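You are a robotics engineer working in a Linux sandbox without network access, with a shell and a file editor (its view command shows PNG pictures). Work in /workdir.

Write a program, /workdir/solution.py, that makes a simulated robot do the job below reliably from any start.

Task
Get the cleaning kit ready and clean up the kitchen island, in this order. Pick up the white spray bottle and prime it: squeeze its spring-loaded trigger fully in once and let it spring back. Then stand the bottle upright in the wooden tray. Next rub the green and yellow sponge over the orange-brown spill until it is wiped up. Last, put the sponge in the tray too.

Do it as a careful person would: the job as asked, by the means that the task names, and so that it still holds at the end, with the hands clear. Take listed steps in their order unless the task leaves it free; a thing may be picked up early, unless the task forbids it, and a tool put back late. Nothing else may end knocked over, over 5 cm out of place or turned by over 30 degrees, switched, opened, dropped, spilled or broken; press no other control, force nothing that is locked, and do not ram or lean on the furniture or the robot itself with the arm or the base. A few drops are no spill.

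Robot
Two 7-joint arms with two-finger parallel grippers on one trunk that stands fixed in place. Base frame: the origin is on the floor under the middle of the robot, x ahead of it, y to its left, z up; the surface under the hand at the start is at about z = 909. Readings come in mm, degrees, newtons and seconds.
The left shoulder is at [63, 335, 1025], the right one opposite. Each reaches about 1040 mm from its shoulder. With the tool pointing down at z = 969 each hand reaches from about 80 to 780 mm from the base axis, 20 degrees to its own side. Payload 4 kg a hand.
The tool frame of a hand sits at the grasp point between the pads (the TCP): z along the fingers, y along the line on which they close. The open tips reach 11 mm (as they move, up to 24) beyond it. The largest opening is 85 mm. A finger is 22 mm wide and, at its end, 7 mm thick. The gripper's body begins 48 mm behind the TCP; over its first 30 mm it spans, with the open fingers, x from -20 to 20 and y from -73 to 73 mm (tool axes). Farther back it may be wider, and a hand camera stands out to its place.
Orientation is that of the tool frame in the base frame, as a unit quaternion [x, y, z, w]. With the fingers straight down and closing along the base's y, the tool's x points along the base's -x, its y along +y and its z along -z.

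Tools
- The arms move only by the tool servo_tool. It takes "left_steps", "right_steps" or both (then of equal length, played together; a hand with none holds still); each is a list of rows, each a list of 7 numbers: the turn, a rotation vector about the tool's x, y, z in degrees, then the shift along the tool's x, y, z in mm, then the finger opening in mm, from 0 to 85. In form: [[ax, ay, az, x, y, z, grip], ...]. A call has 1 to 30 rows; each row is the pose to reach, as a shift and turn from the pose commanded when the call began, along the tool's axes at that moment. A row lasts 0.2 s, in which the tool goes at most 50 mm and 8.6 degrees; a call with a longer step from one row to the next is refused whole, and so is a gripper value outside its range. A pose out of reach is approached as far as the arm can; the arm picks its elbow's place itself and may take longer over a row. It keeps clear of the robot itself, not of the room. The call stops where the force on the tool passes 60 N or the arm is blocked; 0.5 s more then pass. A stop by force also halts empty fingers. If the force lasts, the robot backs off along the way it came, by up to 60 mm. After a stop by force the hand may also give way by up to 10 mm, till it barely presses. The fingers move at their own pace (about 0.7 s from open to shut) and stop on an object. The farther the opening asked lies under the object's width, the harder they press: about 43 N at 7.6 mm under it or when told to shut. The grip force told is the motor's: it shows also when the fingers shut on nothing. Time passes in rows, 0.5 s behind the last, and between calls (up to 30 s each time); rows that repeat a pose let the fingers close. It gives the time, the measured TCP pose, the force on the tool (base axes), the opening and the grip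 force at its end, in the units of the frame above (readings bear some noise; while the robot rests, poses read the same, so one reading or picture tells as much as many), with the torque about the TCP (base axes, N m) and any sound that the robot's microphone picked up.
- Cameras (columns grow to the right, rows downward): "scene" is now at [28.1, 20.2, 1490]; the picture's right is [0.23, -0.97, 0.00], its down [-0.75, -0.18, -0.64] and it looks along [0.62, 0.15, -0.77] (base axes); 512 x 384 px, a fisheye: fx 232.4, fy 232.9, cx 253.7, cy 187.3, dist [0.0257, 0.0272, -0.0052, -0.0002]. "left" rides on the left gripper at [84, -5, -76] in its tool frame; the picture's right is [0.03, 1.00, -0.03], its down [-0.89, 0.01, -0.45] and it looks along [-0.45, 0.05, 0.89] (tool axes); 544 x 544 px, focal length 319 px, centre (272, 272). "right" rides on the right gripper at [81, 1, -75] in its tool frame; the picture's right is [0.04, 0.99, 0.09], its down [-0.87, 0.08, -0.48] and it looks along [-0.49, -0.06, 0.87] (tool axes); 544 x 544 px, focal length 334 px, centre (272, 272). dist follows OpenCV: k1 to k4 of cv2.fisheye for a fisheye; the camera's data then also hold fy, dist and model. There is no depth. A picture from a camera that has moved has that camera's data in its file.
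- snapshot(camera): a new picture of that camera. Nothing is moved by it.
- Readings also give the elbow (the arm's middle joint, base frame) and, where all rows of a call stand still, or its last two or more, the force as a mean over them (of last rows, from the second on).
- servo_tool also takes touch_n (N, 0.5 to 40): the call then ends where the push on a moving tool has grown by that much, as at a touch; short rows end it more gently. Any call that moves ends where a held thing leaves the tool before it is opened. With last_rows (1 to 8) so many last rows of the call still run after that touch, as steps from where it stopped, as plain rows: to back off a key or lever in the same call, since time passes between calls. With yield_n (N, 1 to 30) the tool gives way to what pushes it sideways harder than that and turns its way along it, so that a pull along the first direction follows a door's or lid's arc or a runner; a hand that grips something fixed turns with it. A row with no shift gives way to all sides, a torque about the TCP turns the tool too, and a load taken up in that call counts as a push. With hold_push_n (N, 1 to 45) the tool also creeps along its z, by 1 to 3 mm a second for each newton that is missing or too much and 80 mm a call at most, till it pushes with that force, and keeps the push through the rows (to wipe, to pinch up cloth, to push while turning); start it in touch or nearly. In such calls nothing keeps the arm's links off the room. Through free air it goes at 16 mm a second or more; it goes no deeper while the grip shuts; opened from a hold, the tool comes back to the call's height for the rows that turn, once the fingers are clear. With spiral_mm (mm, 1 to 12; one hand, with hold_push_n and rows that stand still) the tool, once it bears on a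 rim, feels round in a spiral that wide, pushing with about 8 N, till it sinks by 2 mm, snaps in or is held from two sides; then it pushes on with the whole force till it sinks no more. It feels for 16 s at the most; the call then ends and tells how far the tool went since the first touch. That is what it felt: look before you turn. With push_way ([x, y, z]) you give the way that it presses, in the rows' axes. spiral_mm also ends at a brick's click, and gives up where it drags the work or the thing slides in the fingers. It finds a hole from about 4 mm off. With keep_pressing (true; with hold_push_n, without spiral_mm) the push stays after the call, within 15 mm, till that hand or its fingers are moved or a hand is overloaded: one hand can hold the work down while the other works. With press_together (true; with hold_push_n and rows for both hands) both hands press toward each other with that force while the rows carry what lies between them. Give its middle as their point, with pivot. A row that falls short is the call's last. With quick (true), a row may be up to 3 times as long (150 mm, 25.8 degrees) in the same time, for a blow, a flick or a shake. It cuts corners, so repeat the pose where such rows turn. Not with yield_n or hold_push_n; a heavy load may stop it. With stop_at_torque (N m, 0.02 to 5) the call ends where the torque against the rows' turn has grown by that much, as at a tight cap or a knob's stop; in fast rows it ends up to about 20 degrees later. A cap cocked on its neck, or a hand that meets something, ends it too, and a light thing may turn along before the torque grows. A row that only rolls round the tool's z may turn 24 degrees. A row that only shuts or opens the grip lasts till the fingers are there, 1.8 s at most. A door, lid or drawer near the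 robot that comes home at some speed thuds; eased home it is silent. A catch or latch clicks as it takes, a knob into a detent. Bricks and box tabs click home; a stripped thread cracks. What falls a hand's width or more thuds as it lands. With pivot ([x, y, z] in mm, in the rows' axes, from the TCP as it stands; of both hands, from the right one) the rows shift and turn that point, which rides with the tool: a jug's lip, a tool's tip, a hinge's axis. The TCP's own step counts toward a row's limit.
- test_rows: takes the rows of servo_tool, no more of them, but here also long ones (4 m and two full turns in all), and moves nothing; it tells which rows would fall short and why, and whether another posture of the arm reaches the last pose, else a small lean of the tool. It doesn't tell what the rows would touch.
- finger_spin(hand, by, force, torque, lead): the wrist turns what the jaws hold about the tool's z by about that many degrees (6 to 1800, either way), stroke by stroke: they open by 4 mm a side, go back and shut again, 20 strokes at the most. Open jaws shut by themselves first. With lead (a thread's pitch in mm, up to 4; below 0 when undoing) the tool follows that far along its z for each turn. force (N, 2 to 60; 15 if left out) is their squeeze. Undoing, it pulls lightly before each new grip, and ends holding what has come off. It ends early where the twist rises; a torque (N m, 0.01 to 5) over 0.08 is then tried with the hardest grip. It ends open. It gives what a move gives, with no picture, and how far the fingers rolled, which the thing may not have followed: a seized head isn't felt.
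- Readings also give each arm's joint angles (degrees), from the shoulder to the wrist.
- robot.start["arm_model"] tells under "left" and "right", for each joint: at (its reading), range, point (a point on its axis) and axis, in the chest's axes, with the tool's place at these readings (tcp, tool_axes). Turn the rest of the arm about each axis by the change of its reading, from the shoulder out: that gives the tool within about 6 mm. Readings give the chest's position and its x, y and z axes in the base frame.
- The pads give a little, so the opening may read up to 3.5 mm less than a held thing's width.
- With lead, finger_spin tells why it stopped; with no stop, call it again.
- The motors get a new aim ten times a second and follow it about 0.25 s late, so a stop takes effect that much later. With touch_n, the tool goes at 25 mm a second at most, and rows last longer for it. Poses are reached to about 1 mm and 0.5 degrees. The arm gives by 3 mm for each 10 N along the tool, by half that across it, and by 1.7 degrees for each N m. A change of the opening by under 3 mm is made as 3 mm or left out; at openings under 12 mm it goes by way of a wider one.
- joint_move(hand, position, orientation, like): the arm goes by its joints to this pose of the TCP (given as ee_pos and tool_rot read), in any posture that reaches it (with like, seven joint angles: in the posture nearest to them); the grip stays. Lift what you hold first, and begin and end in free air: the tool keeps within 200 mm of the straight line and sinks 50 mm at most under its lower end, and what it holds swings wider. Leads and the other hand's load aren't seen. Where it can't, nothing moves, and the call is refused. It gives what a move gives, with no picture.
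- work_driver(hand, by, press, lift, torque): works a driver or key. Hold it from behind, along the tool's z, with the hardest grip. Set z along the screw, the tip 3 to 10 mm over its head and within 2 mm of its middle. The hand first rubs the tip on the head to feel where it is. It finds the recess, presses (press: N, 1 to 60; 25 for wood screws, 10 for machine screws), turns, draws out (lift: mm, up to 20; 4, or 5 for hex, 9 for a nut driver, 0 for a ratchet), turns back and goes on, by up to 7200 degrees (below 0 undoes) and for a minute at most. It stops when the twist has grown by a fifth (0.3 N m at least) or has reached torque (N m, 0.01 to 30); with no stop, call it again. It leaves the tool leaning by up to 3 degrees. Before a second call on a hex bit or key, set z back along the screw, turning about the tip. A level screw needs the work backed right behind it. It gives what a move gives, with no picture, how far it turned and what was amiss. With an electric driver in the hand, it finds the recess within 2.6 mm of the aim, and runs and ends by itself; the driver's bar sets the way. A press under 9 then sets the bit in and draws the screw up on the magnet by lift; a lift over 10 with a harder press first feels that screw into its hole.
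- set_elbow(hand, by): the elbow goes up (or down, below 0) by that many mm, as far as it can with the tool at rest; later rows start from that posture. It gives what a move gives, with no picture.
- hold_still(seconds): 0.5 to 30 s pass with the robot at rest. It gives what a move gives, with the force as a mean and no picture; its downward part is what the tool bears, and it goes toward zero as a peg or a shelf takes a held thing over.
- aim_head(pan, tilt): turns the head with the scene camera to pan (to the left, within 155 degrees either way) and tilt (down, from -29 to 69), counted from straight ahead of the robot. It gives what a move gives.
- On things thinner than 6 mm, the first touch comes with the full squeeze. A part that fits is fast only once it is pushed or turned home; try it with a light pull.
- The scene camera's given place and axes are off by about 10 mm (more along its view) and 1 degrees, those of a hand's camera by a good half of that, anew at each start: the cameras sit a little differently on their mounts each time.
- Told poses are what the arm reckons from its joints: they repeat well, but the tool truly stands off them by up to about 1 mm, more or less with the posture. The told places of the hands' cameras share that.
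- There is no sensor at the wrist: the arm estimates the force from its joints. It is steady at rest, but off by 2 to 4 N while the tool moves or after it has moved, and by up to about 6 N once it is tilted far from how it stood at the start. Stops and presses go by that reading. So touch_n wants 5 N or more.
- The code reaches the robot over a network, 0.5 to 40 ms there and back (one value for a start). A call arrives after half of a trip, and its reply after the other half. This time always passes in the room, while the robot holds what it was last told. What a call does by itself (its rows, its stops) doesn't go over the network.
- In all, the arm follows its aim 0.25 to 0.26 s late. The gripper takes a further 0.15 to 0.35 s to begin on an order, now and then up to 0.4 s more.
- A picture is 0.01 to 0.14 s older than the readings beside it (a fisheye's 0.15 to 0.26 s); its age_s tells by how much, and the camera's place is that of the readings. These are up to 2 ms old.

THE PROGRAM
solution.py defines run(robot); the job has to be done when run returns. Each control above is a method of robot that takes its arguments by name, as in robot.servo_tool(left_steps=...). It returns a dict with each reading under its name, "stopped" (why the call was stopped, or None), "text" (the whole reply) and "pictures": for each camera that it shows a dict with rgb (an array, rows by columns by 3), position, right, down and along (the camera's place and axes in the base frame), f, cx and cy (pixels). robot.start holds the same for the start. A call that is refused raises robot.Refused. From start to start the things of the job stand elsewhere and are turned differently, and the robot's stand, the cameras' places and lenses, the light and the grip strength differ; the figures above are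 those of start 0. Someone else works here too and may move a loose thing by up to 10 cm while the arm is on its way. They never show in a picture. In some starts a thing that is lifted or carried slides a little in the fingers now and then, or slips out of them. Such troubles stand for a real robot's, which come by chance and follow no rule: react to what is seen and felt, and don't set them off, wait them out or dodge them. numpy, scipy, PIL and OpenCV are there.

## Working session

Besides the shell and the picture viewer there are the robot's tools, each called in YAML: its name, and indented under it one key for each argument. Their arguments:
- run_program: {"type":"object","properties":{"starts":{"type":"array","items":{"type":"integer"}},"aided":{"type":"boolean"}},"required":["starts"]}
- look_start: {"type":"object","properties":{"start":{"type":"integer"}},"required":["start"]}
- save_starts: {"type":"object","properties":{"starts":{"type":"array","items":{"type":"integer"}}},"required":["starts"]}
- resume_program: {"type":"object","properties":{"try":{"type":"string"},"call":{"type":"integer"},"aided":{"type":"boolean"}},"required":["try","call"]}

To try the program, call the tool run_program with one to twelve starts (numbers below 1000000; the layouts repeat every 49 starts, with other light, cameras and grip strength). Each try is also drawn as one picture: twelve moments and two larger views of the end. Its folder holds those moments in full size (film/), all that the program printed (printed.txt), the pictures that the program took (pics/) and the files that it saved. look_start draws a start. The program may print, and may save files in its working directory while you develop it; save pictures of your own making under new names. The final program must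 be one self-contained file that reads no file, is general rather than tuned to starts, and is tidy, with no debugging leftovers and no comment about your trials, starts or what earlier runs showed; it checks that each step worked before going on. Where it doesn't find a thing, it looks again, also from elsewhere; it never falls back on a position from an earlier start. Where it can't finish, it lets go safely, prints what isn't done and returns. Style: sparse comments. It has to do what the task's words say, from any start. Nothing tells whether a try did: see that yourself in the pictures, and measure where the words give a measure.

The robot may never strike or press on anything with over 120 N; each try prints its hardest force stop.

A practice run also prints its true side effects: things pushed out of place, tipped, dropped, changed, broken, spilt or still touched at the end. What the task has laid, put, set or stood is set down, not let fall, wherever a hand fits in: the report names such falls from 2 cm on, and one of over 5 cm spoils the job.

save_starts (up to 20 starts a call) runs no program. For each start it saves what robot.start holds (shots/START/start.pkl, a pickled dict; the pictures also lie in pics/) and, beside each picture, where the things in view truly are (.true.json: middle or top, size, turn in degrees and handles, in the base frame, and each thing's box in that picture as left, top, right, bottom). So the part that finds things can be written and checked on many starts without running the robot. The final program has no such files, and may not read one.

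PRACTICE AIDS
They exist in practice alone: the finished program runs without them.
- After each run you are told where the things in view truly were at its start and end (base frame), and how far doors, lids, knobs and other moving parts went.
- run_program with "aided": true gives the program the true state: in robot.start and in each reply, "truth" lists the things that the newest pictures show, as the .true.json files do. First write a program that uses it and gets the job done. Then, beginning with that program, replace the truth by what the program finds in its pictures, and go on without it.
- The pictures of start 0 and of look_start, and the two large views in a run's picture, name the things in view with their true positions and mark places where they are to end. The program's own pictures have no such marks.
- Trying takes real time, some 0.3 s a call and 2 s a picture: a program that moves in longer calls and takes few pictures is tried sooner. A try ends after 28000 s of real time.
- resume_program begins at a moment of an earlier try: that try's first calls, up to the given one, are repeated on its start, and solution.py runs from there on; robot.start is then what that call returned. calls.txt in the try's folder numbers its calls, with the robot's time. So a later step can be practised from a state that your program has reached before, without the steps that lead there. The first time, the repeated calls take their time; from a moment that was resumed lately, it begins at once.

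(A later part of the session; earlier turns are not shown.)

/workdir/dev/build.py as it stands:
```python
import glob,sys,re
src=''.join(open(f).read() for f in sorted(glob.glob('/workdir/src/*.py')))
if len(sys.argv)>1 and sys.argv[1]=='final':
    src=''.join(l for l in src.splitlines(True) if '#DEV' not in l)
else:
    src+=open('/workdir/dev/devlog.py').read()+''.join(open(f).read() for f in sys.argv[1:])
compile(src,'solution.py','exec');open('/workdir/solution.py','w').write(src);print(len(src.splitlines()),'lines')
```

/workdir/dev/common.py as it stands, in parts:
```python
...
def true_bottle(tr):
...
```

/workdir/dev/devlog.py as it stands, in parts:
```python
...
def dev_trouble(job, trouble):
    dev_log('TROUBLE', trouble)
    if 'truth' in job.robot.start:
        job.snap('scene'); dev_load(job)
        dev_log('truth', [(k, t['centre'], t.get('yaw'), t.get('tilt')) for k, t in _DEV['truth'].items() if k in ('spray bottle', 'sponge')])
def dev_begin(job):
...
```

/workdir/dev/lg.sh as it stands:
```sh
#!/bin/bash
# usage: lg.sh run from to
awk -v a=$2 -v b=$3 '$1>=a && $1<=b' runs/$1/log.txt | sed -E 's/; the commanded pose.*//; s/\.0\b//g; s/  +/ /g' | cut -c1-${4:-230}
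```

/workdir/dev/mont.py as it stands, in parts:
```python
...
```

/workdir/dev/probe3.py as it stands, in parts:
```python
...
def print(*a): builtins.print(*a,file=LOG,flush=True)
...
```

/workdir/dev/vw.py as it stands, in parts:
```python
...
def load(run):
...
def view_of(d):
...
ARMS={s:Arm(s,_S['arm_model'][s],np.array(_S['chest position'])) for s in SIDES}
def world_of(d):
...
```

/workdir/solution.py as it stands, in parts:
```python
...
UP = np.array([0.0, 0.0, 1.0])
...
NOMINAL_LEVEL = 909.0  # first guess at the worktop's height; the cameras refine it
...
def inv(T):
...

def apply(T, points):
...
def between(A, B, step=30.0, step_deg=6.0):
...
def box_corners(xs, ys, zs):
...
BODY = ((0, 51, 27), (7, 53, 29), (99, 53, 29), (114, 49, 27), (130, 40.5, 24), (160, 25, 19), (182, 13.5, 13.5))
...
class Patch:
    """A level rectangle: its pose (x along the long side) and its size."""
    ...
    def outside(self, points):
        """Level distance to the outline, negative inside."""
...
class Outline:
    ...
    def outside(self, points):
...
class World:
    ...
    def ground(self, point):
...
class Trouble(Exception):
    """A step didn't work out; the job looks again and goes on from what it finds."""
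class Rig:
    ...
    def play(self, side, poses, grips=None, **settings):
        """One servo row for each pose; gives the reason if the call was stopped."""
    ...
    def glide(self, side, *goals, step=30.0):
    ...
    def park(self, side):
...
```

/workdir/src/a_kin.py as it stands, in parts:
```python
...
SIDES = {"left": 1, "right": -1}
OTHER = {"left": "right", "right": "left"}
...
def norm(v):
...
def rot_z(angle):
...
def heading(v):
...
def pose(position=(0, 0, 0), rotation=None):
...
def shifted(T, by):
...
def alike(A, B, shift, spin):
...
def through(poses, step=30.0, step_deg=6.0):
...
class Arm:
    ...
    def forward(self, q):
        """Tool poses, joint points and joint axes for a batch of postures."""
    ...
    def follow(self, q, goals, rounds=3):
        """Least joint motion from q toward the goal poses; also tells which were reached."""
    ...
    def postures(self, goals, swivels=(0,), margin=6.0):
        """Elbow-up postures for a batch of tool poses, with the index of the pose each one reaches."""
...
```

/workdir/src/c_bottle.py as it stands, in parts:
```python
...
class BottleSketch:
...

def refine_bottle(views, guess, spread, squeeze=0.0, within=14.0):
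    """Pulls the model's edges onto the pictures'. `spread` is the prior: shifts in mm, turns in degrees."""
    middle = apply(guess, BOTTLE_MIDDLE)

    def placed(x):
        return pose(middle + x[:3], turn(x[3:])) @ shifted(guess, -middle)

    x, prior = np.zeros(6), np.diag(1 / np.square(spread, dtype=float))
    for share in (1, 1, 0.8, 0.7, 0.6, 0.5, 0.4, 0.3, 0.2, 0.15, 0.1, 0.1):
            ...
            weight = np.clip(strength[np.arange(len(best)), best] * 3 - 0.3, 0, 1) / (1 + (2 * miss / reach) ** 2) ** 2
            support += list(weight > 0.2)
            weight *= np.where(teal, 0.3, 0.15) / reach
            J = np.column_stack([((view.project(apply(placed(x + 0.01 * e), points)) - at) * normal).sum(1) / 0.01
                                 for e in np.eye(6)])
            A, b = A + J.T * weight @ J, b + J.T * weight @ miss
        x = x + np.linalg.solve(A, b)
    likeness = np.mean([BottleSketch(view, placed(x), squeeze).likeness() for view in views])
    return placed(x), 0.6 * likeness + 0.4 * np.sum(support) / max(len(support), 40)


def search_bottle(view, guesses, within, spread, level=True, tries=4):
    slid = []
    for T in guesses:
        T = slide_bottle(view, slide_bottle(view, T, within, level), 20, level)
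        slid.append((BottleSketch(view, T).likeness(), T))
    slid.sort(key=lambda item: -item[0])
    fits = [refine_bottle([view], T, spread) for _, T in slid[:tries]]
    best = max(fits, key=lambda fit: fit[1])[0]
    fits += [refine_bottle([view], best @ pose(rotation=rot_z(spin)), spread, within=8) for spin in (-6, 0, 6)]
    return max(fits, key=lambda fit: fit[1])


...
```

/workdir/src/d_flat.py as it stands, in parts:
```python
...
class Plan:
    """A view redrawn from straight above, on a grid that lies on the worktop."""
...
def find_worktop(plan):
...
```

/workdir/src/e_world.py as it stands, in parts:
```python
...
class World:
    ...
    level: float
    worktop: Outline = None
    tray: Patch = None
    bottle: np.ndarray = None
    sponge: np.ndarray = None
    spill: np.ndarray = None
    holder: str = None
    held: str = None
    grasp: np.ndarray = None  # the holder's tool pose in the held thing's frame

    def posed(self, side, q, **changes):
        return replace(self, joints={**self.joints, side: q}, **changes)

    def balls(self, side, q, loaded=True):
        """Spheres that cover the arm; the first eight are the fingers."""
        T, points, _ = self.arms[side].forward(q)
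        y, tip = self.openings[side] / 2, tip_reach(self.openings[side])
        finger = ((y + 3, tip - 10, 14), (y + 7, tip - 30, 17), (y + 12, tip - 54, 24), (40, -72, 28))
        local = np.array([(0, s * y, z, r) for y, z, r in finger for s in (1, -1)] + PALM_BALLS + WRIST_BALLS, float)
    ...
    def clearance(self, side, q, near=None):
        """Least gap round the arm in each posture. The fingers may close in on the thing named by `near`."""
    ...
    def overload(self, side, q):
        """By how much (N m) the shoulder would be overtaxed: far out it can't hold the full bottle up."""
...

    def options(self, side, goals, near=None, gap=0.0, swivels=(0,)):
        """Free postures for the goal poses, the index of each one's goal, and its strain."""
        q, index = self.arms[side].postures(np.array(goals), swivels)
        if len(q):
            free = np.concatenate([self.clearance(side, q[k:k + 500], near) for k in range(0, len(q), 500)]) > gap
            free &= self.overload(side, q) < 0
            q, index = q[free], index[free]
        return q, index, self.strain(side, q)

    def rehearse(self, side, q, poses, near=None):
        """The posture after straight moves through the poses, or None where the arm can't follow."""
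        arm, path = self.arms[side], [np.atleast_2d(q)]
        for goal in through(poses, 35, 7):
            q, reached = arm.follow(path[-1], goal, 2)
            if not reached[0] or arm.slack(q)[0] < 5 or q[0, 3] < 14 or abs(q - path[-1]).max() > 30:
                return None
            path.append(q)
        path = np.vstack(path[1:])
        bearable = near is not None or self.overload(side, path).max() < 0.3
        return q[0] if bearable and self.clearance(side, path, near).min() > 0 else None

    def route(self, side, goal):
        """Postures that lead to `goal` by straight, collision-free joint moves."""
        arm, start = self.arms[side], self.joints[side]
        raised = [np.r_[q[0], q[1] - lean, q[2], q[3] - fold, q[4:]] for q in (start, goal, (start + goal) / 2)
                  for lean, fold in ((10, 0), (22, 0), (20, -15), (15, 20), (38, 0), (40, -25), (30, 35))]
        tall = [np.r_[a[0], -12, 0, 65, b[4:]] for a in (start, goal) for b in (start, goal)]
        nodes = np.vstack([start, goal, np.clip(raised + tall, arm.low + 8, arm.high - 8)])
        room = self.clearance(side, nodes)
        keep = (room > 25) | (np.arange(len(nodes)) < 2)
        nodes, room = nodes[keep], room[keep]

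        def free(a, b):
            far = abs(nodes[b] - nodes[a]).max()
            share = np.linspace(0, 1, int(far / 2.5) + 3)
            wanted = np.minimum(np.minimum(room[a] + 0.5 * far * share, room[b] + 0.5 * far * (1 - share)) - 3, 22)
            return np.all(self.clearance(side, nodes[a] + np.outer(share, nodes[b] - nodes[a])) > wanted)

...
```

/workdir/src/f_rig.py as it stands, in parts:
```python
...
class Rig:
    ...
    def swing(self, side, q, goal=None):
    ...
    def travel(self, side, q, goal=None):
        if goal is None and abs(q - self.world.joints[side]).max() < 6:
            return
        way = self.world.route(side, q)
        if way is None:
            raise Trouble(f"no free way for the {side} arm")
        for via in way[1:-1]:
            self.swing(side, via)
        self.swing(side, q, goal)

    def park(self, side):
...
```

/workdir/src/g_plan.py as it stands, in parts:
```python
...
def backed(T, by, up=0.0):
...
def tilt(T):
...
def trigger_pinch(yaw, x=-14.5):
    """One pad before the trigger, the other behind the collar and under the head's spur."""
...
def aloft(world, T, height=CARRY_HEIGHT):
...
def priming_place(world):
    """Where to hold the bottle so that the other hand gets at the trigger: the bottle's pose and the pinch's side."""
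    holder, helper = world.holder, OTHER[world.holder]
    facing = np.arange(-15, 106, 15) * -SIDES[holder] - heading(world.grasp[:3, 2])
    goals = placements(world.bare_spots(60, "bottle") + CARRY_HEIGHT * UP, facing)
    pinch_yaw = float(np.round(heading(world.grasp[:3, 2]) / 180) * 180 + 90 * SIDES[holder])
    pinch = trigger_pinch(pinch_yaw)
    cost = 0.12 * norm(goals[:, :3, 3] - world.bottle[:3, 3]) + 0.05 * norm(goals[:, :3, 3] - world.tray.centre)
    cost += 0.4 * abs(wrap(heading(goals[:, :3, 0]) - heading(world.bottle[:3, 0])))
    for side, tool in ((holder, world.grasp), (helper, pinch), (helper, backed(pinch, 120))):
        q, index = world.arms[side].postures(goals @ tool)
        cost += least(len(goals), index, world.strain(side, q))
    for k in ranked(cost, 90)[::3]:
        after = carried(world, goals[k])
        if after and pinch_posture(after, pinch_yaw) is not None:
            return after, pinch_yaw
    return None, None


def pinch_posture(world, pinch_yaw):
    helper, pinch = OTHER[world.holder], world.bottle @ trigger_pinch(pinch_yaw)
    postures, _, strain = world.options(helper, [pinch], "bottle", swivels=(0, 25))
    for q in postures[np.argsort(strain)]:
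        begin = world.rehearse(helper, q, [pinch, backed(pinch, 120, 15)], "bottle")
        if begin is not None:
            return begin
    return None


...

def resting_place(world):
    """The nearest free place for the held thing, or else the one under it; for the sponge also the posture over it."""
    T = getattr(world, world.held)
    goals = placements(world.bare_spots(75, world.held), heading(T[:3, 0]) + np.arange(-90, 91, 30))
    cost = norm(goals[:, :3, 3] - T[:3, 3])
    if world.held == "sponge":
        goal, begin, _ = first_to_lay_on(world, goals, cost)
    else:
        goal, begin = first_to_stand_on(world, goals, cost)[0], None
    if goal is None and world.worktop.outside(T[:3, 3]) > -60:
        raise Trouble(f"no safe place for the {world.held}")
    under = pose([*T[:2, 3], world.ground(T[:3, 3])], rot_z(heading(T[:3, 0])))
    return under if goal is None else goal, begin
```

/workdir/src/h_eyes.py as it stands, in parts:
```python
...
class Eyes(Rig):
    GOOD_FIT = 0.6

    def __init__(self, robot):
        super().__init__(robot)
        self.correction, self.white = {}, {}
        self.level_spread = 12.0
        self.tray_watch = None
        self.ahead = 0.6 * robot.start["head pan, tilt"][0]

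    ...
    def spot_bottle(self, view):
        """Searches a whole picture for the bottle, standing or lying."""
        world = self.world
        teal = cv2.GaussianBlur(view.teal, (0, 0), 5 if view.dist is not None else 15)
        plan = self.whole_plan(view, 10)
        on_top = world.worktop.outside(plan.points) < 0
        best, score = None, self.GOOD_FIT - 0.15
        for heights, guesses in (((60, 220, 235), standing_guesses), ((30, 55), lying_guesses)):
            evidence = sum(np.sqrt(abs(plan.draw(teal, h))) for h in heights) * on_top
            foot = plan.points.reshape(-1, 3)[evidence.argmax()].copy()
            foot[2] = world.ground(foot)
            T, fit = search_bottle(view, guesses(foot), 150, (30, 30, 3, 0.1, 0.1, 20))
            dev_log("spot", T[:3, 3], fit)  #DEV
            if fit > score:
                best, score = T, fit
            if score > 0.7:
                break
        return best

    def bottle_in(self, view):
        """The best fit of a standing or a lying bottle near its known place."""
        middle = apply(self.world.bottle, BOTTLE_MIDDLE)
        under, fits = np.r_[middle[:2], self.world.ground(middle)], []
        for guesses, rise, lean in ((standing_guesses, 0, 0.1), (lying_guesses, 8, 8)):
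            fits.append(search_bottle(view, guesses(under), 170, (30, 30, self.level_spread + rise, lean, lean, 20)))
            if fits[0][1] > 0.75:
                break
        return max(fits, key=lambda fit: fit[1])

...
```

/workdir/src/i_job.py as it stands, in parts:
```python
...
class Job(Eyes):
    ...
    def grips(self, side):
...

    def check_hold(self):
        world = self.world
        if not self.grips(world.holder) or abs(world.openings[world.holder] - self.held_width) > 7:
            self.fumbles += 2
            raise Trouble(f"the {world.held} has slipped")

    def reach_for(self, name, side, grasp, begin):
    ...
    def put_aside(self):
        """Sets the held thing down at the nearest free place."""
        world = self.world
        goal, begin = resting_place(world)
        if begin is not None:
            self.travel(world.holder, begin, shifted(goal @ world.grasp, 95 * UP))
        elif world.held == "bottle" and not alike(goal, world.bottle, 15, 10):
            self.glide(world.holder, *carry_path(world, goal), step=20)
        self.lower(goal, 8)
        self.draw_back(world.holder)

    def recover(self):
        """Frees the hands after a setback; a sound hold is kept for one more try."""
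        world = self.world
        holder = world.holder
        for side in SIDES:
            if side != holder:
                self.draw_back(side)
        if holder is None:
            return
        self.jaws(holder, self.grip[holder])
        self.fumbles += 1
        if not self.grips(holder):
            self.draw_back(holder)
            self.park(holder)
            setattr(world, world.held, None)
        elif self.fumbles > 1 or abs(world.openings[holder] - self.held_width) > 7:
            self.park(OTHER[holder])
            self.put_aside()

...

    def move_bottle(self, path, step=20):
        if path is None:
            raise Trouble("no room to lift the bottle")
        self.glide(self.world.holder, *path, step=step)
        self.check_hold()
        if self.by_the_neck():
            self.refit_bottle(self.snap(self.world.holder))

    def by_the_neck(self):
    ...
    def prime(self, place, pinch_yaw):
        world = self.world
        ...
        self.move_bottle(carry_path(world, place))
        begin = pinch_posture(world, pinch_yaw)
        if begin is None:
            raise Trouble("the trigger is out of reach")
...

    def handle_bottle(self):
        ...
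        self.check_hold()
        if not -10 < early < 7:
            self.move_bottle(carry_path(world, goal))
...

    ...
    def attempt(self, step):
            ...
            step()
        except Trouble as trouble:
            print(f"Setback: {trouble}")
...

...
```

```bash
cd /workdir && for r in 15 17; do n=$(grep -m1 TROUBLE runs/011_start$r/log.txt | awk '{print $1}'); dev/lg.sh 011_start$r $((n-2)) $((n+7)) 170; echo; done; grep -nE "lowered|load true|tray" runs/011_start15/log.txt | cut -c1-200; cat dev/common.py
```

```text
 34 70 . servo r [830 -107.2 982.5] q [9, 48, -2, 93, 21, -39, -11] w 85.10 0.00 F [0.1 -4 3.2] 
 35 72 . servo r [830 -107.8 982.8] q [9, 48, -2, 93, 20, -39, -11] w 56.80 43.40 F [2.1 -5.6 3.5] 
 35 72 STEP handle_bottle
 36 76 . servo r [804.1 -101.6 1062.1] q [-11, 51, -16, 69, 100, -51, -64] w 56.80 43.40 F [1.8 -4.4 -6.7] 
 36 76 TROUBLE the trigger is out of reach
 37 76 load true-assumed [0.4 -1.1 -1.3] yaw -1.39 tilt 0 
 37 76 truth [('spray bottle', [808, -96, 1133], 59, 0), ('sponge', [295, -143, 936], None, None)]
 37 76 STEP recover
 38 77 . servo r [804.2 -101.5 1061.7] q [-11, 51, -16, 69, 100, -51, -64] w 56.80 43.60 F [1.8 -4.4 -6.6] 
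 38 77 STEP handle_bottle
 39 78 . servo r [804.1 -102 1060.8] q [-11, 51, -17, 69, 100, -51, -63] w 56.80 43.20 F [1.6 -5.6 -4.4] 
 40 82 . joint l [662.5 538.5 1254.6] q [-19, 7, 0, 91, 0, 19, 0] w 85.10 0.10 F [2.7 0.3 0.6] 
 41 85 . joint l [692.2 -43.8 1222.2] q [30, 24, -1, 102, -2, -36, 3] w 85.10 0.10 F [2.7 1.2 0.4] 
 42 85 bottle refit [810.6 -92.7 998.1] 59.04 0.53 fit 0.88 err [0.6 0.2 -0.2 0 0.5 0]
 43 88 . servo l [753.8 -78.2 1207.1] q [28, 33, -2, 89, 0, -32, 1] w 85.10 0.00 F [3.1 1.2 0.4] 

 34 72 . servo r [856.6 -151.7 970] q [-3, 55, -2, 77, 67, -47, -42] w 85.00 0.10 F [-2.5 -1.6 -2.3] 
 35 75 . servo r [856.9 -152.3 969.8] q [-3, 55, -2, 77, 67, -47, -42] w 56.90 44.30 F [-1.2 -0.6 -1.9] 
 35 75 STEP handle_bottle
 36 78 . servo r [813.1 -118.8 1044.2] q [-4, 52, 0, 68, 90, -60, -61] w 56.90 44.20 F [-2.7 -2.3 -9.4] 
 36 78 TROUBLE the trigger is out of reach
 37 78 load true-assumed [1 1 -2.9] yaw -0.74 tilt 0 
 37 78 truth [('spray bottle', [817, -111, 1114], 59, 0), ('sponge', [604, -101, 921], None, None)]
 37 78 STEP recover
 38 79 . servo r [813.1 -119 1044.3] q [-5, 52, 0, 68, 90, -60, -61] w 56.90 44.40 F [-2.7 -2.3 -9.4] 
 38 79 STEP handle_bottle
 39 80 . servo r [813.1 -119.7 1044.1] q [-5, 52, 0, 67, 90, -61, -62] w 56.90 44.90 F [-2.3 -1.6 -9.8] 
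 40 84 . joint l [676.6 528.8 1250.6] q [-17, 8, 0, 90, 0, 18, 0] w 85.00 0.20 F [-0.5 0.1 0.6] 
 41 88 . joint l [701.3 -61.1 1206] q [31, 27, -1, 100, -4, -37, 4] w 85.00 0.10 F [0.1 -0.2 2.4] 
 42 88 bottle refit [815.9 -109.1 976.4] 55.64 1.38 fit 0.90 err [-1 -1.3 -2.9 -3.4 1.4 0]
 43 90 . servo l [765.4 -93 1187.1] q [24, 36, -6, 86, 9, -31, -3] w 85.00 0.10 F [-0.9 -0.3 2.8] 

4:  2    16 STEP study_tray
14: 14    36 tray B [861.5 -106.0 26.1] e [24.5 -1.0] S [291.5 -145.2 75.1] e [-3.5 -2.2] T [522.7 452.1 64.1] e [5.7 4.1] [412.0 303.9] spill [424.4 -301.8] level 909.00
36: 37    76 load true-assumed [0.4 -1.1 -1.3] yaw -1.39 tilt 0 
60: 59   115 tray watch [4.0 0.0] 0.00
61: 59   115 load true-assumed [2.3 0.4 -4.4] yaw 2.12 tilt 1 
63: 60   120 lowered [-0.2 -0.1 5.7]
100: 93   194 tray watch [0.0 0.0] 0.00
101: 93   194 load true-assumed [0.9 2.8 -3.9] yaw -49.01 tilt None 
103: 94   199 lowered [-0.4 0.5 3.8]
117:107   227 tray watch [4.0 0.0] 0.00
import pickle,sys,glob,time,os
for f in sorted(glob.glob('/workdir/src/*.py')): exec(compile(open(f).read(),f,'exec'))
sys.path.insert(0,'/workdir/dev')
from mont import mont
np.set_printoptions(suppress=True,precision=1,linewidth=220)
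def mk(s,corr=np.eye(4)):
    h=s['cam']
    if h=='scene': return View(s)
    return View(s,corr,pose(s['state'][h+'_ee_pos'],Rotation.from_quat(s['state'][h+'_tool_rot']).as_matrix()),s['state'][h+'_grip_width'])
def true_bottle(tr):
    b=tr['spray bottle']; z=(sum(b['foot_top_z'])/2*2+b['centre'][2])/3-134.8
    return pose([*b['centre'][:2],z],rot_z(b['yaw']))
def bal(v,z0=910):
    w=v.commonest_colour(np.array([(x,y,z0) for x in range(400,1100,35) for y in range(-600,600,35)]))
    v.balance(w if w is not None else [150,150,150]);return v
def draw(v,T,sq=0,z=1):
    im=cv2.resize(v.rgb.astype('u1'),None,fx=z,fy=z,interpolation=cv2.INTER_CUBIC)
    P,n,t=BottleSketch(v,T,sq).edges()
    for u,k in zip(v.project(apply(T,P)),t): cv2.circle(im,tuple(int(x) for x in (u+.5)*z),0 if z>1 else 1,(255,0,0) if k else (0,0,255),-1)
    return im
```

```bash
cd /workdir && cat > dev/t1.py <<'E'
exec(open('/workdir/dev/vw.py').read())
for run in ('011_start15','011_start17','011_start0','011_start9','011_start12'):
    vs=load(run)
    d=[d for d in vs if d['world']['holder'] and d['world']['grasp'][2,3]<100][0]
    w=world_of(d)
    yaw=float(np.round(heading(w.grasp[:3, 2]) / 180) * 180 + 90 * SIDES[w.holder])
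    helper,pinch=OTHER[w.holder],w.bottle@trigger_pinch(yaw)
    q,i=w.arms[helper].postures(pinch,(0,25))
    print(run,d['n'],w.grasp[:3,3],w.grasp[:3,2],w.clearance(helper,q,'bottle'),w.overload(helper,q))
    c,r=w.balls(helper,q[:1]);o,s=w.balls(w.holder,w.joints[w.holder],False)
    g=norm(c[0][:,None]-o[0])-s-r[:,None];print(np.unravel_index(g.argmin(),g.shape),g.min())
    for qq in q: 
        path=[qq[None]]
        for goal in through([pinch,backed(pinch,120,15)],35,7): path.append(w.arms[helper].follow(path[-1],goal,2)[0])
        print('  ',w.clearance(helper,np.vstack(path),'bottle'))
E
python3 dev/t1.py
```

```text
011_start15 37 [-10.   -0.3  62.6] [ 1.  -0.  -0.2] [0. 0. 0.] [-9.3 -9.9 -9.9]
(np.int64(0), np.int64(10)) 0.02169077566794897
   [ 0.  14.4 37.7 64.4 92.6]
   [ 0.  14.4 37.7 64.4 92.6]
   [ 0.  14.4 37.7 64.4 92.6]
011_start17 37 [-9.9 -0.6 62.1] [ 1.   0.  -0.2] [0.3 0.3 0.3] [-8.5 -9.  -9. ]
(np.int64(0), np.int64(10)) 0.27006950353958104
   [ 0.3 14.8 38.1 64.8 92.9]
   [ 0.3 14.8 38.1 64.8 92.9]
   [ 0.3 14.8 38.1 64.8 92.9]
011_start0 62 [ 9.2 -0.  80.4] [-1.  -0.  -0.2] [6.8 6.8 6.8 6.8] [-11.  -11.  -12.4 -12.4]
(np.int64(2), np.int64(10)) 6.778887181186242
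   [ 6.8 19.5 41.3 66.9 94.4]
   [ 6.8 19.5 41.3 66.9 94.4]
   [ 6.8 19.5 41.2 66.9 94.4]
   [ 6.8 19.5 41.2 66.9 94.4]
011_start9 43 [ 9.5 -0.6 80.2] [-1.  -0.  -0.2] [6.2 6.2 6.2] [ -9.9 -10.6 -10.6]
(np.int64(3), np.int64(10)) 6.1656064314639565
   [ 6.2 18.9 40.6 66.3 93.9]
   [ 6.2 18.9 40.6 66.3 93.9]
   [ 6.2 18.9 40.6 66.3 93.9]
011_start12 61 [10.4 -0.5 80.5] [-1.   0.  -0.2] [7.1 7.1 7.1 7.1] [-12.3 -12.3 -13.9 -13.9]
(np.int64(3), np.int64(10)) 7.1303535667456615
   [ 7.1 19.8 41.3 66.9 94.4]
   [ 7.1 19.8 41.3 66.9 94.4]
   [ 7.1 19.8 41.3 66.9 94.4]
   [ 7.1 19.8 41.3 66.9 94.4]
```

```bash
cd /workdir && cat > dev/t2.py <<'E'
exec(open('/workdir/dev/vw.py').read())
import re
src=open('/workdir/src/c_bottle.py').read()
src=src[src.index('def refine_bottle'):src.index('def search_bottle')].replace('def refine_bottle','def refine2').replace('0.6 * likeness + 0.4 * np.sum(support) / max(len(support), 40)','likeness,np.sum(support) / max(len(support), 40),len(support),teal.mean() if len(teal) else 0')
exec(src)
rng=np.random.default_rng(0)
rows=[]
for f in sorted(glob.glob('/workdir/runs/011*/log.txt')):
    run=f.split('/')[3]; ns=[int(m) for m in re.findall(r'(\d+) +\d+ bottle approach',open(f).read())]
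    if not ns: continue
    for d in load(run):
        if d['n'] not in ns: continue
        v=view_of(d);B=d['world']['bottle']
        dist=norm(d['tool'][:2,3]-B[:2,3])
        T,l,s,n,t=refine2([v],B,(4,4,2,.1,.1,2))
        out=[]
        for k in range(6):
            a=rng.uniform(0,360);r=rng.uniform(18,100)
            B2=shifted(B,rot_z(a)@[r,0,0])@pose(rotation=rot_z(rng.uniform(-10,10)))
            T2,l2,s2,n2,t2=refine2([v],B2,(4,4,2,.1,.1,2))
            if alike(T2,B2,14,8): out.append(f'{r:.0f}:{l2:.2f}/{s2:.2f}')
        print(run[4:],d['n'],f'{dist:.0f} z{d["tool"][2,3]-B[2,3]:.0f} l{l:.2f} s{s:.2f} n{n} t{t:.2f} |',*out)
E
time python3 dev/t2.py
```

```text
start0 29 133 z208 l0.91 s0.83 n574 t0.54 | 40:0.44/0.17 85:0.07/0.04 78:0.00/0.06 85:0.14/0.04 21:0.61/0.17 89:0.09/0.11
start0 31 62 z189 l0.92 s0.71 n744 t0.56 | 53:0.23/0.11 73:0.04/0.09 49:0.11/0.15 74:0.10/0.07 50:0.24/0.18 61:0.10/0.18
start0 33 8 z186 l0.97 s0.57 n609 t0.41 | 91:0.00/0.15 65:0.20/0.06 46:0.00/0.19 37:0.20/0.17 86:0.00/0.06 90:0.06/0.09
start0 54 122 z193 l0.86 s0.71 n392 t0.34 | 30:0.17/0.05 37:0.01/0.04 34:0.15/0.08 42:0.04/0.13 95:0.00/0.03 70:0.00/0.10
start0 56 78 z96 l0.73 s0.64 n427 t0.35 | 96:0.00/0.02 69:0.00/0.14 56:0.08/0.03 61:0.00/0.13 78:0.00/0.04 27:0.14/0.05
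start10 31 133 z207 l0.98 s0.80 n417 t0.36 | 97:0.00/0.05 98:0.00/0.00 98:0.00/0.02 57:0.00/0.08 94:0.00/0.01 54:0.25/0.10
start10 33 63 z190 l0.98 s0.71 n522 t0.33 | 78:0.08/0.06 77:0.20/0.09 60:0.00/0.08 87:0.00/0.03 53:0.00/0.01
start10 35 8 z187 l0.97 s0.80 n414 t0.20 | 37:0.00/0.07 66:0.00/0.05 64:0.00/0.12 85:0.00/0.03 48:0.48/0.23 88:0.00/0.00
start10 52 121 z193 l0.88 s0.72 n404 t0.38 | 93:0.00/0.12 52:0.00/0.04 48:0.04/0.06 40:0.01/0.04 28:0.33/0.29 49:0.00/0.01
start10 54 78 z96 l0.74 s0.58 n439 t0.38 | 98:0.00/0.12 40:0.00/0.01 60:0.00/0.09 85:0.00/0.09 94:0.07/0.02
start10 67 121 z192 l0.88 s0.69 n402 t0.36 | 38:0.05/0.23 77:0.00/0.00 93:0.00/0.12 34:0.01/0.04 25:0.29/0.15 19:0.32/0.10
start10 69 79 z97 l0.71 s0.54 n431 t0.41 | 73:0.00/0.07 67:0.06/0.08 59:0.33/0.06 50:0.05/0.05
start11 33 133 z208 l0.88 s0.74 n648 t0.54 | 57:0.28/0.15 93:0.13/0.03 24:0.64/0.25 59:0.27/0.04 44:0.32/0.11 60:0.09/0.09
start11 35 63 z190 l0.88 s0.65 n870 t0.55 | 65:0.11/0.13 58:0.17/0.08 97:0.02/0.03 85:0.08/0.18 93:0.01/0.05 49:0.18/0.11
start11 37 9 z185 l0.97 s0.60 n681 t0.34 | 82:0.00/0.09 90:0.00/0.00 83:0.00/0.00 83:0.00/0.12 52:0.00/0.05 51:0.13/0.14
start11 52 122 z193 l0.91 s0.77 n412 t0.34 | 88:0.00/0.00 85:0.00/0.00 53:0.01/0.02 59:0.04/0.04 57:0.00/0.03 42:0.02/0.04
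start11 54 78 z96 l0.80 s0.64 n458 t0.33 | 57:0.25/0.08 66:0.09/0.09 74:0.06/0.01 66:0.13/0.05 65:0.17/0.05
start12 32 133 z207 l0.97 s0.80 n469 t0.39 | 85:0.00/0.09 32:0.18/0.05 54:0.14/0.12 78:0.05/0.08 89:0.25/0.12 92:0.00/0.05
start12 34 62 z191 l0.97 s0.70 n540 t0.36 | 45:0.49/0.18 48:0.42/0.19 34:0.00/0.11 31:0.06/0.07 64:0.00/0.20 19:0.45/0.14
start12 36 8 z186 l0.96 s0.65 n479 t0.20 | 71:0.00/0.85 38:0.05/0.10 99:0.00/0.10 66:0.25/0.09 44:0.53/0.23 46:0.00/0.28
start12 53 121 z193 l0.80 s0.63 n403 t0.38 | 66:0.00/0.06 24:0.06/0.05 34:0.04/0.04 55:0.03/0.03 79:0.00/0.01 25:0.04/0.09
start12 55 78 z97 l0.73 s0.69 n497 t0.31 | 53:0.07/0.09 95:0.00/0.01 85:0.00/0.07 86:0.00/0.24 80:0.00/0.05 85:0.00/0.08
start13 34 122 z174 l0.96 s0.65 n495 t0.51 | 25:0.11/0.05 35:0.68/0.18 40:0.73/0.17 66:0.00/0.01 98:0.00/0.00
start13 36 77 z79 l0.81 s0.64 n428 t0.41 | 87:0.00/0.04 70:0.00/0.01 37:0.00/0.15 65:0.04/0.03 80:0.00/0.00 52:0.17/0.05
start14 35 133 z208 l0.96 s0.80 n608 t0.50 | 66:0.00/0.04 56:0.12/0.05 75:0.08/0.04 98:0.00/0.01 87:0.00/0.05 39:0.44/0.09
start14 37 63 z190 l0.97 s0.82 n600 t0.45 | 87:0.00/0.05 65:0.24/0.13 50:0.43/0.17 91:0.21/0.08 70:0.00/0.00 34:0.23/0.11
start14 39 8 z186 l0.99 s0.66 n699 t0.38 | 85:0.00/0.17 63:0.02/0.10 81:0.00/0.07 42:0.08/0.39 65:0.17/0.29 70:0.24/0.27
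start14 61 122 z193 l0.87 s0.70 n466 t0.35 | 50:0.01/0.03 46:0.01/0.03 68:0.00/0.05 64:0.17/0.02 87:0.00/0.13 95:0.00/0.05
start14 63 78 z96 l0.73 s0.58 n506 t0.37 | 58:0.36/0.07 92:0.04/0.03 60:0.03/0.02 38:0.05/0.04 81:0.00/0.18 42:0.38/0.08
start15 31 122 z174 l0.94 s0.63 n485 t0.52 | 68:0.00/0.06 58:0.00/0.06 86:0.00/0.01 34:0.76/0.20 34:0.38/0.11
start15 33 78 z79 l0.77 s0.51 n423 t0.44 | 44:0.56/0.09 77:0.00/0.19 78:0.00/0.04 55:0.36/0.08 37:0.00/0.01 89:0.00/0.05
start17 31 122 z175 l0.94 s0.67 n579 t0.51 | 65:0.00/0.05 32:0.05/0.09 84:0.10/0.05 57:0.06/0.08 36:0.01/0.12
start17 33 78 z79 l0.81 s0.70 n504 t0.42 | 52:0.48/0.09 72:0.00/0.17 66:0.22/0.11 66:0.00/0.13 44:0.28/0.18 91:0.00/0.01
start4 31 121 z193 l0.83 s0.68 n357 t0.41 | 58:0.03/0.03 91:0.00/0.00 77:0.00/0.05 74:0.00/0.01 73:0.00/0.03 53:0.01/0.03
start4 33 78 z97 l0.97 s0.70 n482 t0.39 | 53:0.14/0.09 76:0.00/0.02 79:0.00/0.04 31:0.03/0.05 93:0.00/0.15
start4 66 133 z208 l0.80 s0.66 n358 t0.45 | 95:0.00/0.05 38:0.03/0.08 56:0.00/0.10 28:0.06/0.04 55:0.01/0.03 83:0.00/0.01
start4 68 63 z189 l0.87 s0.70 n339 t0.22 | 49:0.00/0.06 85:0.00/0.17 91:0.00/0.00 42:0.15/0.19 24:0.18/0.35 29:0.02/0.30
start4 70 8 z186 l0.98 s0.81 n285 t0.11 | 38:0.38/0.28 97:0.00/0.00 73:0.00/0.15 83:0.00/0.13 77:0.00/0.10
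start5 34 122 z192 l0.88 s0.72 n422 t0.35 | 91:0.00/0.02 37:0.15/0.05 71:0.01/0.01 54:0.00/0.13 87:0.00/0.00
start5 36 77 z97 l0.81 s0.71 n491 t0.32 | 51:0.00/0.09 94:0.00/0.19 67:0.05/0.04 86:0.00/0.07 77:0.00/0.06 84:0.00/0.04
start9 34 121 z193 l0.91 s0.80 n373 t0.31 | 69:0.00/0.05 32:0.01/0.23 29:0.08/0.29 83:0.00/0.16 64:0.00/0.04 99:0.00/0.09
start9 36 78 z97 l0.79 s0.74 n413 t0.30 | 82:0.00/0.09 71:0.00/0.09 99:0.00/0.01 88:0.00/0.01 81:0.02/0.14
real	0m36.509s
user	0m36.152s
sys	0m0.265s
```

```bash
cd /workdir && cat > dev/t3.py <<'E'
exec(open('/workdir/dev/vw.py').read())
import re
def dev_log(*a): L.append(a[-1])
src=open('/workdir/src/c_bottle.py').read()
src=src[src.index('def refine_bottle'):src.index('def search_bottle')].replace('0.6 * likeness + 0.4 * np.sum(support) / max(len(support), 40)','np.sqrt(likeness*np.sum(support) / max(len(support), 40))')
exec(src)
for f in sorted(glob.glob(f'/workdir/runs/{sys.argv[1]}*/log.txt')):
    run=f.split('/')[3];t=open(f).read()
    spots={int(n):x for n,x in re.findall(r'(\d+) +\d+ spot .*\] (\S+)',t)[::-1]}
    st={int(n):x for n,x in re.findall(r'(\d+) +\d+ bottle study .* fit (\S+)',t)}
    rf={int(n):x for n,x in re.findall(r'(\d+) +\d+ bottle refit .* fit (\S+)',t)}
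    o=[]
    for d in load(run):
        if d['n'] not in {**spots,**st,**rf}: continue
        e=Eyes.__new__(Eyes);e.world=world_of(d);e.level_spread=5;v=view_of(d);L=[]
        if d['n'] in spots:
            e.world.worktop=e.world.worktop or find_worktop(Plan(v,(700,0,909),(1100,1800),6))
            T=e.spot_bottle(v);o.append(f"spot {spots[d['n']]}>{L[0]:.2f}")
        elif d['n'] in st: o.append(f"st {st[d['n']]}>{e.bottle_in(v)[1]:.2f}")
        else: o.append(f"rf {rf[d['n']]}>{refine_bottle([v],d['fit'],(4,4,4,2,2,2),within=8)[1]:.2f}")
    print(run[4:],*o)
E
(python3 dev/t3.py 011_start1 > /tmp/a.txt &  python3 dev/t3.py 009 > /tmp/b.txt; wait); cat /tmp/a.txt /tmp/b.txt | sed 's/0\././g'
```

```text
start10 spot .59>.60 st .81>.80 rf .94>.86 st .93>.92 st .74>.75 rf .90>.88 rf .88>.82 rf .88>.77 st .71>.69 st .84>.82
start11 spot .80>.78 st .90>.90 rf .85>.79 st .86>.85 rf .92>.90 rf .86>.80 rf .89>.82 st .80>.79 st .81>.79
start12 spot .67>.65 st .80>.78 rf .88>.77 st .94>.93 rf .91>.88 rf .88>.81 rf .90>.84 st .72>.69 st .93>.92
start13 spot .82>.80 st .92>.91 rf .88>.87 rf .86>.82 rf .88>.80 st .86>.83 st .86>.83
start14 spot .67>.65 st .90>.89 rf .90>.84 rf .88>.74 rf .87>.72 st .92>.90 rf .92>.89 rf .89>.82 rf .88>.78 st .79>.78 st .79>.78
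start15 spot .84>.82 st .90>.88 rf .88>.87 rf .87>.80 rf .90>.82 st .83>.79 st .83>.79
start16
start17 spot .79>.76 st .88>.85 rf .90>.89 rf .88>.82 rf .89>.81 st .86>.84 st .86>.84
start0 spot .83>.80 st .87>.86 st .83>.81 rf .83>.80 rf .86>.82 rf .88>.79 st .83>.80
start1 spot .73>.69 st .91>.90 rf .90>.87 rf .89>.83 rf .89>.80 st .90>.88 st .94>.92 st .94>.93
start2 spot .80>.75 st .90>.88 rf .85>.82 rf .87>.80 rf .88>.80 st .88>.86
start3 spot .82>.81 st .85>.84 st .86>.86 rf .89>.85 rf .89>.82 rf .90>.81 st .83>.80 st .87>.84
start4 spot .74>.73 st .92>.90 rf .90>.87 rf .84>.75 rf .87>.79 st .86>.85 st .78>.77 st .83>.83 st .76>.76 st .75>.75
start5 spot .86>.86 st .83>.82 rf .87>.84 rf .78>.71 rf .88>.81 st .74>.72
start6 spot .75>.70 st .88>.86 rf .89>.86 rf .89>.83 rf .87>.78 st .90>.88 st .87>.85 st .93>.92
start8 spot .79>.76 st .72>.70 rf .92>.90 rf .89>.81 rf .89>.83 st .80>.78 st .94>.93
```

```bash
cd /workdir && cat > dev/jumps.py <<'E'
import pickle,glob,sys,numpy as np
for f in sorted(sum([glob.glob(f'/workdir/runs/{p}*/views.pkl') for p in sys.argv[1:]],[])):
    try: vs=pickle.load(open(f,'rb'))
    except Exception: continue
    last={};touched={}
    for d in vs:
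        if 'world' not in d: break
        w=d['world']
        if w['holder']: last.pop({'bottle':'spray bottle'}.get(w['held'],w['held']),None)
        for k,t in d['truth'].items():
            if t['n']!=d['n'] or (w['holder'] and w['held'] in k): continue
            p=np.array(t.get('centre') or t.get('top'))
            if k in last and np.linalg.norm(p-last[k][0])>6: print(f.split('/')[3],k,last[k][1],d['n'],last[k][0],p-last[k][0])
            last[k]=p,d['n']
E
python3 dev/jumps.py 00 01
```

```text
007_start0 spray bottle trigger 32 46 [ 807.   69. 1134.] [-11. -93.   0.]
007_start0 spray bottle trigger 54 82 [ 796.  -24. 1134.] [-269.  367.    9.]
007_start14 spray bottle trigger 37 47 [1001.  -19. 1136.] [-256.    5.    0.]
007_start14 spray bottle trigger 53 82 [ 745.  -14. 1136.] [144. 664.   9.]
007_start7 spray bottle trigger 36 64 [ 855.  -40. 1139.] [ 23. 476.  10.]
009_start0 spray bottle trigger 34 49 [ 807.   69. 1134.] [ -8. -95.   0.]
009_start0 spray bottle trigger 56 83 [ 799.  -26. 1134.] [-320.  374.    9.]
009_start1 spray bottle trigger 34 65 [ 750.  -38. 1140.] [-54.  77.   0.]
009_start1 spray bottle trigger 75 89 [ 696.   39. 1140.] [-62. 390.   8.]
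009_start2 spray bottle trigger 36 64 [ 615.  -83. 1126.] [275. 633.   9.]
009_start3 spray bottle trigger 36 47 [ 813.   19. 1129.] [-119.    7.    0.]
009_start3 spray bottle trigger 52 79 [ 694.   26. 1129.] [-106.  275.    9.]
009_start4 spray bottle trigger 33 66 [ 768.  -11. 1129.] [159. 398.   0.]
009_start4 spray bottle trigger 73 89 [ 927.  387. 1129.] [ 0. 10.  0.]
009_start4 spray bottle trigger 96 112 [ 927.  397. 1129.] [ 0. 11.  0.]
009_start4 spray bottle trigger 119 130 [ 927.  408. 1129.] [ 29. 273.  10.]
009_start5 spray bottle trigger 15 65 [ 451. -903. 1132.] [559. 461.   9.]
009_start6 spray bottle trigger 32 59 [ 699.  -56. 1132.] [-59.  12.   1.]
009_start6 spray bottle trigger 69 81 [ 640.  -44. 1133.] [-47. 633.   8.]
009_start8 spray bottle trigger 41 68 [ 480. -226. 1134.] [323. 810.   9.]
011_start0 spray bottle trigger 33 49 [ 807.   69. 1134.] [ -47. -141.    0.]
011_start0 spray bottle trigger 56 83 [ 760.  -72. 1134.] [-279.  420.    9.]
011_start10 spray bottle trigger 35 47 [ 982. -271. 1133.] [-142.  153.    0.]
011_start10 spray bottle trigger 54 65 [ 840. -118. 1133.] [ 8. 34.  0.]
011_start10 spray bottle trigger 69 97 [ 848.  -84. 1133.] [ -8. 634.   9.]
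011_start11 spray bottle trigger 37 49 [ 852.   77. 1132.] [-175.  -70.    0.]
011_start11 spray bottle trigger 54 82 [ 677.    7. 1132.] [ 51. 573.   8.]
011_start12 spray bottle trigger 36 48 [ 522. -155. 1127.] [276.  30.   0.]
011_start12 spray bottle trigger 55 82 [ 798. -125. 1127.] [-29. 524.   9.]
011_start13 spray bottle trigger 36 67 [ 915.   56. 1134.] [-199.  575.    9.]
011_start14 spray bottle trigger 39 57 [1001.  -19. 1136.] [-321.  -20.    0.]
011_start14 spray bottle trigger 63 91 [ 680.  -39. 1136.] [207. 689.   9.]
011_start15 spray bottle trigger 33 64 [ 803. -119. 1144.] [-280.  445.   10.]
011_start17 spray bottle trigger 33 64 [ 836. -171. 1130.] [-416.  609.   10.]
011_start4 spray bottle trigger 33 63 [ 768.  -11. 1129.] [136. 411.   0.]
011_start4 spray bottle trigger 70 82 [ 904.  400. 1129.] [ 18. 285.  10.]
011_start9 spray bottle trigger 36 64 [ 901. -119. 1137.] [-234.  512.    9.]
```

```bash
cd /workdir && cp -r src dev/src_v2 && cat > dev/ed.py <<'E'
def sub(path, *pairs):
    p='/workdir/'+path; t=open(p).read()
    for a,b in zip(pairs[::2],pairs[1::2]):
        assert t.count(a)==1,(path,t.count(a),a)
        t=t.replace(a,b)
    open(p,'w').write(t)
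E
python3 - <<'E'
import sys;sys.path.insert(0,'/workdir/dev')
from ed import sub
sub('src/c_bottle.py',
"return placed(x), 0.6 * likeness + 0.4 * np.sum(support) / max(len(support), 40)",
"return placed(x), np.sqrt(likeness * np.sum(support) / max(len(support), 40))")
sub('src/h_eyes.py',"GOOD_FIT = 0.6","GOOD_FIT = 0.52","self.GOOD_FIT - 0.15","self.GOOD_FIT - 0.12","if score > 0.7:","if score > 0.64:","fits[0][1] > 0.75","fits[0][1] > 0.66")
sub('src/e_world.py',
"""    grasp: np.ndarray = None  # the holder's tool pose in the held thing's frame
""","""    grasp: np.ndarray = None  # the holder's tool pose in the held thing's frame
    shunned: tuple = ()  # sides and postures that the robot couldn't get to
""",
"""    def options(self, side, goals, near=None""","""    def untried(self, side, q):
        return np.all([abs(q - bad).max(1) > 15 for which, bad in self.shunned if which == side], 0)

    def options(self, side, goals, near=None""",
"free &= self.overload(side, q) < 0","free &= (self.overload(side, q) < 0) & self.untried(side, q)",
"def rehearse(self, side, q, poses, near=None):","def rehearse(self, side, q, poses, near=None, gap=0.0):",
"self.clearance(side, path, near).min() > 0 else","self.clearance(side, path, near).min() > gap else",
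"keep = (room > 25) | (np.arange(len(nodes)) < 2)","keep = (room > 25) & self.untried(side, nodes) | (np.arange(len(nodes)) < 2)")
sub('src/f_rig.py',
"""        for via in way[1:-1]:
            self.swing(side, via)
        self.swing(side, q, goal)
""","""        for k, via in enumerate(way[1:], 2):
            try:
                self.swing(side, via, goal if k == len(way) else None)
            except Trouble:
                self.world.shunned += ((side, via),)
                raise
""")
E
cat > dev/t4.py <<'E'
exec(open('/workdir/dev/vw.py').read())
import json
for k in list(range(50))+[54,98]:
    s=pickle.load(open(f'/workdir/shots/{k}/start.pkl','rb'))
    tr={}
    for f in glob.glob(f'/workdir/shots/{k}/pics/*.true.json'):
        j=json.load(open(f)); j=j if isinstance(j,list) else j.get('things',j)
        tr.update({t['name']:t for t in j})
    w=World(ARMS,{h:np.array(s[h+'_joint angles']) for h in SIDES},{h:85. for h in SIDES},915,bottle=true_bottle(tr) if 'spray bottle' in tr else None)
    o=[]
    for h in SIDES:
        q=w.joints[h];out=heading(np.array(s[h+'_ee_pos'])-ARMS[h].shoulder)
        g=np.r_[min(-SIDES[h]*out,20),Rig.PARKED[1:]]
        path=np.linspace(q,g,40);c=w.clearance(h,path);T=ARMS[h].forward(path)[0]
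        o+=[h[0],int(q[0]),int(g[0]),f'c{c[0]:.0f}/{c.min():.0f}',f'z{T[0,2,3]:.0f}/{T[:,2,3].min():.0f}']
        w.joints[h]=g
    if min(int(x.split('/')[1]) for x in o if str(x).startswith('c'))<75 or w.bottle is None: print(k,*o,w.bottle is None)
E
python3 dev/t4.py
```

```text
12 l -2 20 c121/121 z1157/1157 r -19 19 c52/23 z1158/1158 False
31 l 23 20 c74/74 z1194/1194 r 35 20 c121/121 z1162/1162 False
38 l 16 20 c122/121 z1168/1168 r -39 15 c109/45 z1168/1167 False
```

```bash
cd /workdir && python3 - <<'E'
import sys;sys.path.insert(0,'/workdir/dev')
from ed import sub
sub('src/i_job.py',
"""        for side in SIDES:
            self.swing(side, np.r_[self.world.joints[side][0], self.PARKED[1:]])
        self.unfolded = True
""","""        \"\"\"Takes the hands up, above all that may stand on the worktop.\"\"\"
        self.unfolded = True
        for side in SIDES:
            tool = self.tool(side)
            out = (tool[:3, 3] - self.world.arms[side].shoulder) * [1, 1, 0]
            self.play(side, between(tool, shifted(tool, max(NOMINAL_LEVEL + 340 - tool[2, 3], 0) * UP - 0.15 * out)))
        for side, sign in SIDES.items():
            inward = -sign * heading(self.tool(side)[:3, 3] - self.world.arms[side].shoulder)
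            self.swing(side, np.r_[min(inward, 20), self.PARKED[1:]])
""",
"""    def check_hold(self):
        world = self.world
        if not self.grips(world.holder) or abs(world.openings[world.holder] - self.held_width) > 7:
            self.fumbles += 2
            raise Trouble(f"the {world.held} has slipped")
""","""    def hold_is_sound(self):
        world = self.world
        change = abs(world.openings[world.holder] - self.held_width)
        return self.grips(world.holder) and change < (2.5 if world.held == "bottle" and not self.by_the_neck() else 7)

    def check_hold(self):
        if not self.hold_is_sound():
            raise Trouble(f"the {self.world.held} has slipped")
""",
"""        elif world.held == "bottle" and not alike(goal, world.bottle, 15, 10):
""","""        elif world.held == "bottle" and norm(goal[:2, 3] - world.bottle[:2, 3]) > 1:
""",
"""        elif self.fumbles > 1 or abs(world.openings[holder] - self.held_width) > 7:
            self.park(OTHER[holder])
""","""        elif self.fumbles > 1 or not self.hold_is_sound():
            if world.held == "bottle" and not self.hold_is_sound():
                self.note_slide()
            self.park(OTHER[holder])
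""",
"""    def move_bottle(self, path, step=20):
        if path is None:
            raise Trouble("no room to lift the bottle")
        self.glide(self.world.holder, *path, step=step)
        self.check_hold()
""","""    def note_slide(self):
        \"\"\"The bottle tapers, so the opening tells how far it has slid down.\"\"\"
        world = self.world
        heights, _, halves = np.array(BODY[:1:-1]).T
        slid = np.interp(world.openings[world.holder] / 2, halves, heights) + 11 - world.grasp[2, 3]
        world.grasp = shifted(world.grasp, np.clip(slid, 0, max(world.bottle[2, 3] - world.level, 0)) * UP)
        world.bottle = self.tool(world.holder) @ inv(world.grasp)

    def move_bottle(self, path, step=20):
        if path is None:
            raise Trouble("no room to lift the bottle")
        for part in filter(None, (path[:1], path[1:])):
            self.glide(self.world.holder, *part, step=step)
            self.check_hold()
""",
"begin = pinch_posture(world, pinch_yaw)","begin = pinch_posture(world, pinch_yaw, -7.0)",
"if not -10 < early < 7:","if not -10 < early < 16:",
"        except Trouble as trouble:","        except (Trouble, ArithmeticError, LookupError, ValueError, cv2.error) as trouble:")
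sub('src/g_plan.py',
"pinch_posture(after, pinch_yaw) is","pinch_posture(after, pinch_yaw, -2.0) is",
"def pinch_posture(world, pinch_yaw):","def pinch_posture(world, pinch_yaw, gap):",
'[pinch], "bottle", swivels=(0, 25))','[pinch], "bottle", gap, swivels=(0, 25))',
'backed(pinch, 120, 15)], "bottle")','backed(pinch, 120, 15)], "bottle", gap)',
'''def resting_place(world):
    """The nearest free place for the held thing, or else the one under it; for the sponge also the posture over it."""
    T = getattr(world, world.held)
''','''def is_free(world, T):
    """Whether the held thing would rest flat and clear of the others there."""
    foot = apply(T, box_corners((-53, 0, 53), (-30, 0, 30), (0,)))
    other = world.sponge if world.held == "bottle" else world.bottle
    return (world.worktop.outside(foot).max() < -20 and abs(world.tray.outside(foot) + 8).min() > 20
            and (other is None or Patch(other, (106, 60)).outside(foot).min() > 15))


def resting_place(world):
    """The nearest free place for the held thing; for the sponge also the posture over it, if that is elsewhere."""
    T = getattr(world, world.held)
    under = pose([*T[:2, 3], world.ground(T[:3, 3])], rot_z(heading(T[:3, 0])))
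    if tilt(T) > 45 and world.held == "bottle":
        return aloft(world, T, under[2, 3] - world.level), None
    if is_free(world, under) and world.held == "bottle":
        return under, None
''',
'''    under = pose([*T[:2, 3], world.ground(T[:3, 3])], rot_z(heading(T[:3, 0])))
    return under if goal''','''    return under if goal''')
sub('dev/devlog.py',"    dev_log('TROUBLE', trouble)\n","    dev_log('TROUBLE', trouble)\n    if not isinstance(trouble, Trouble):\n        import traceback; print(traceback.format_exc())\n")
E
python3 dev/build.py && python3 -c "import ast;ast.parse(open('solution.py').read())"
```

```text
1979 lines
```

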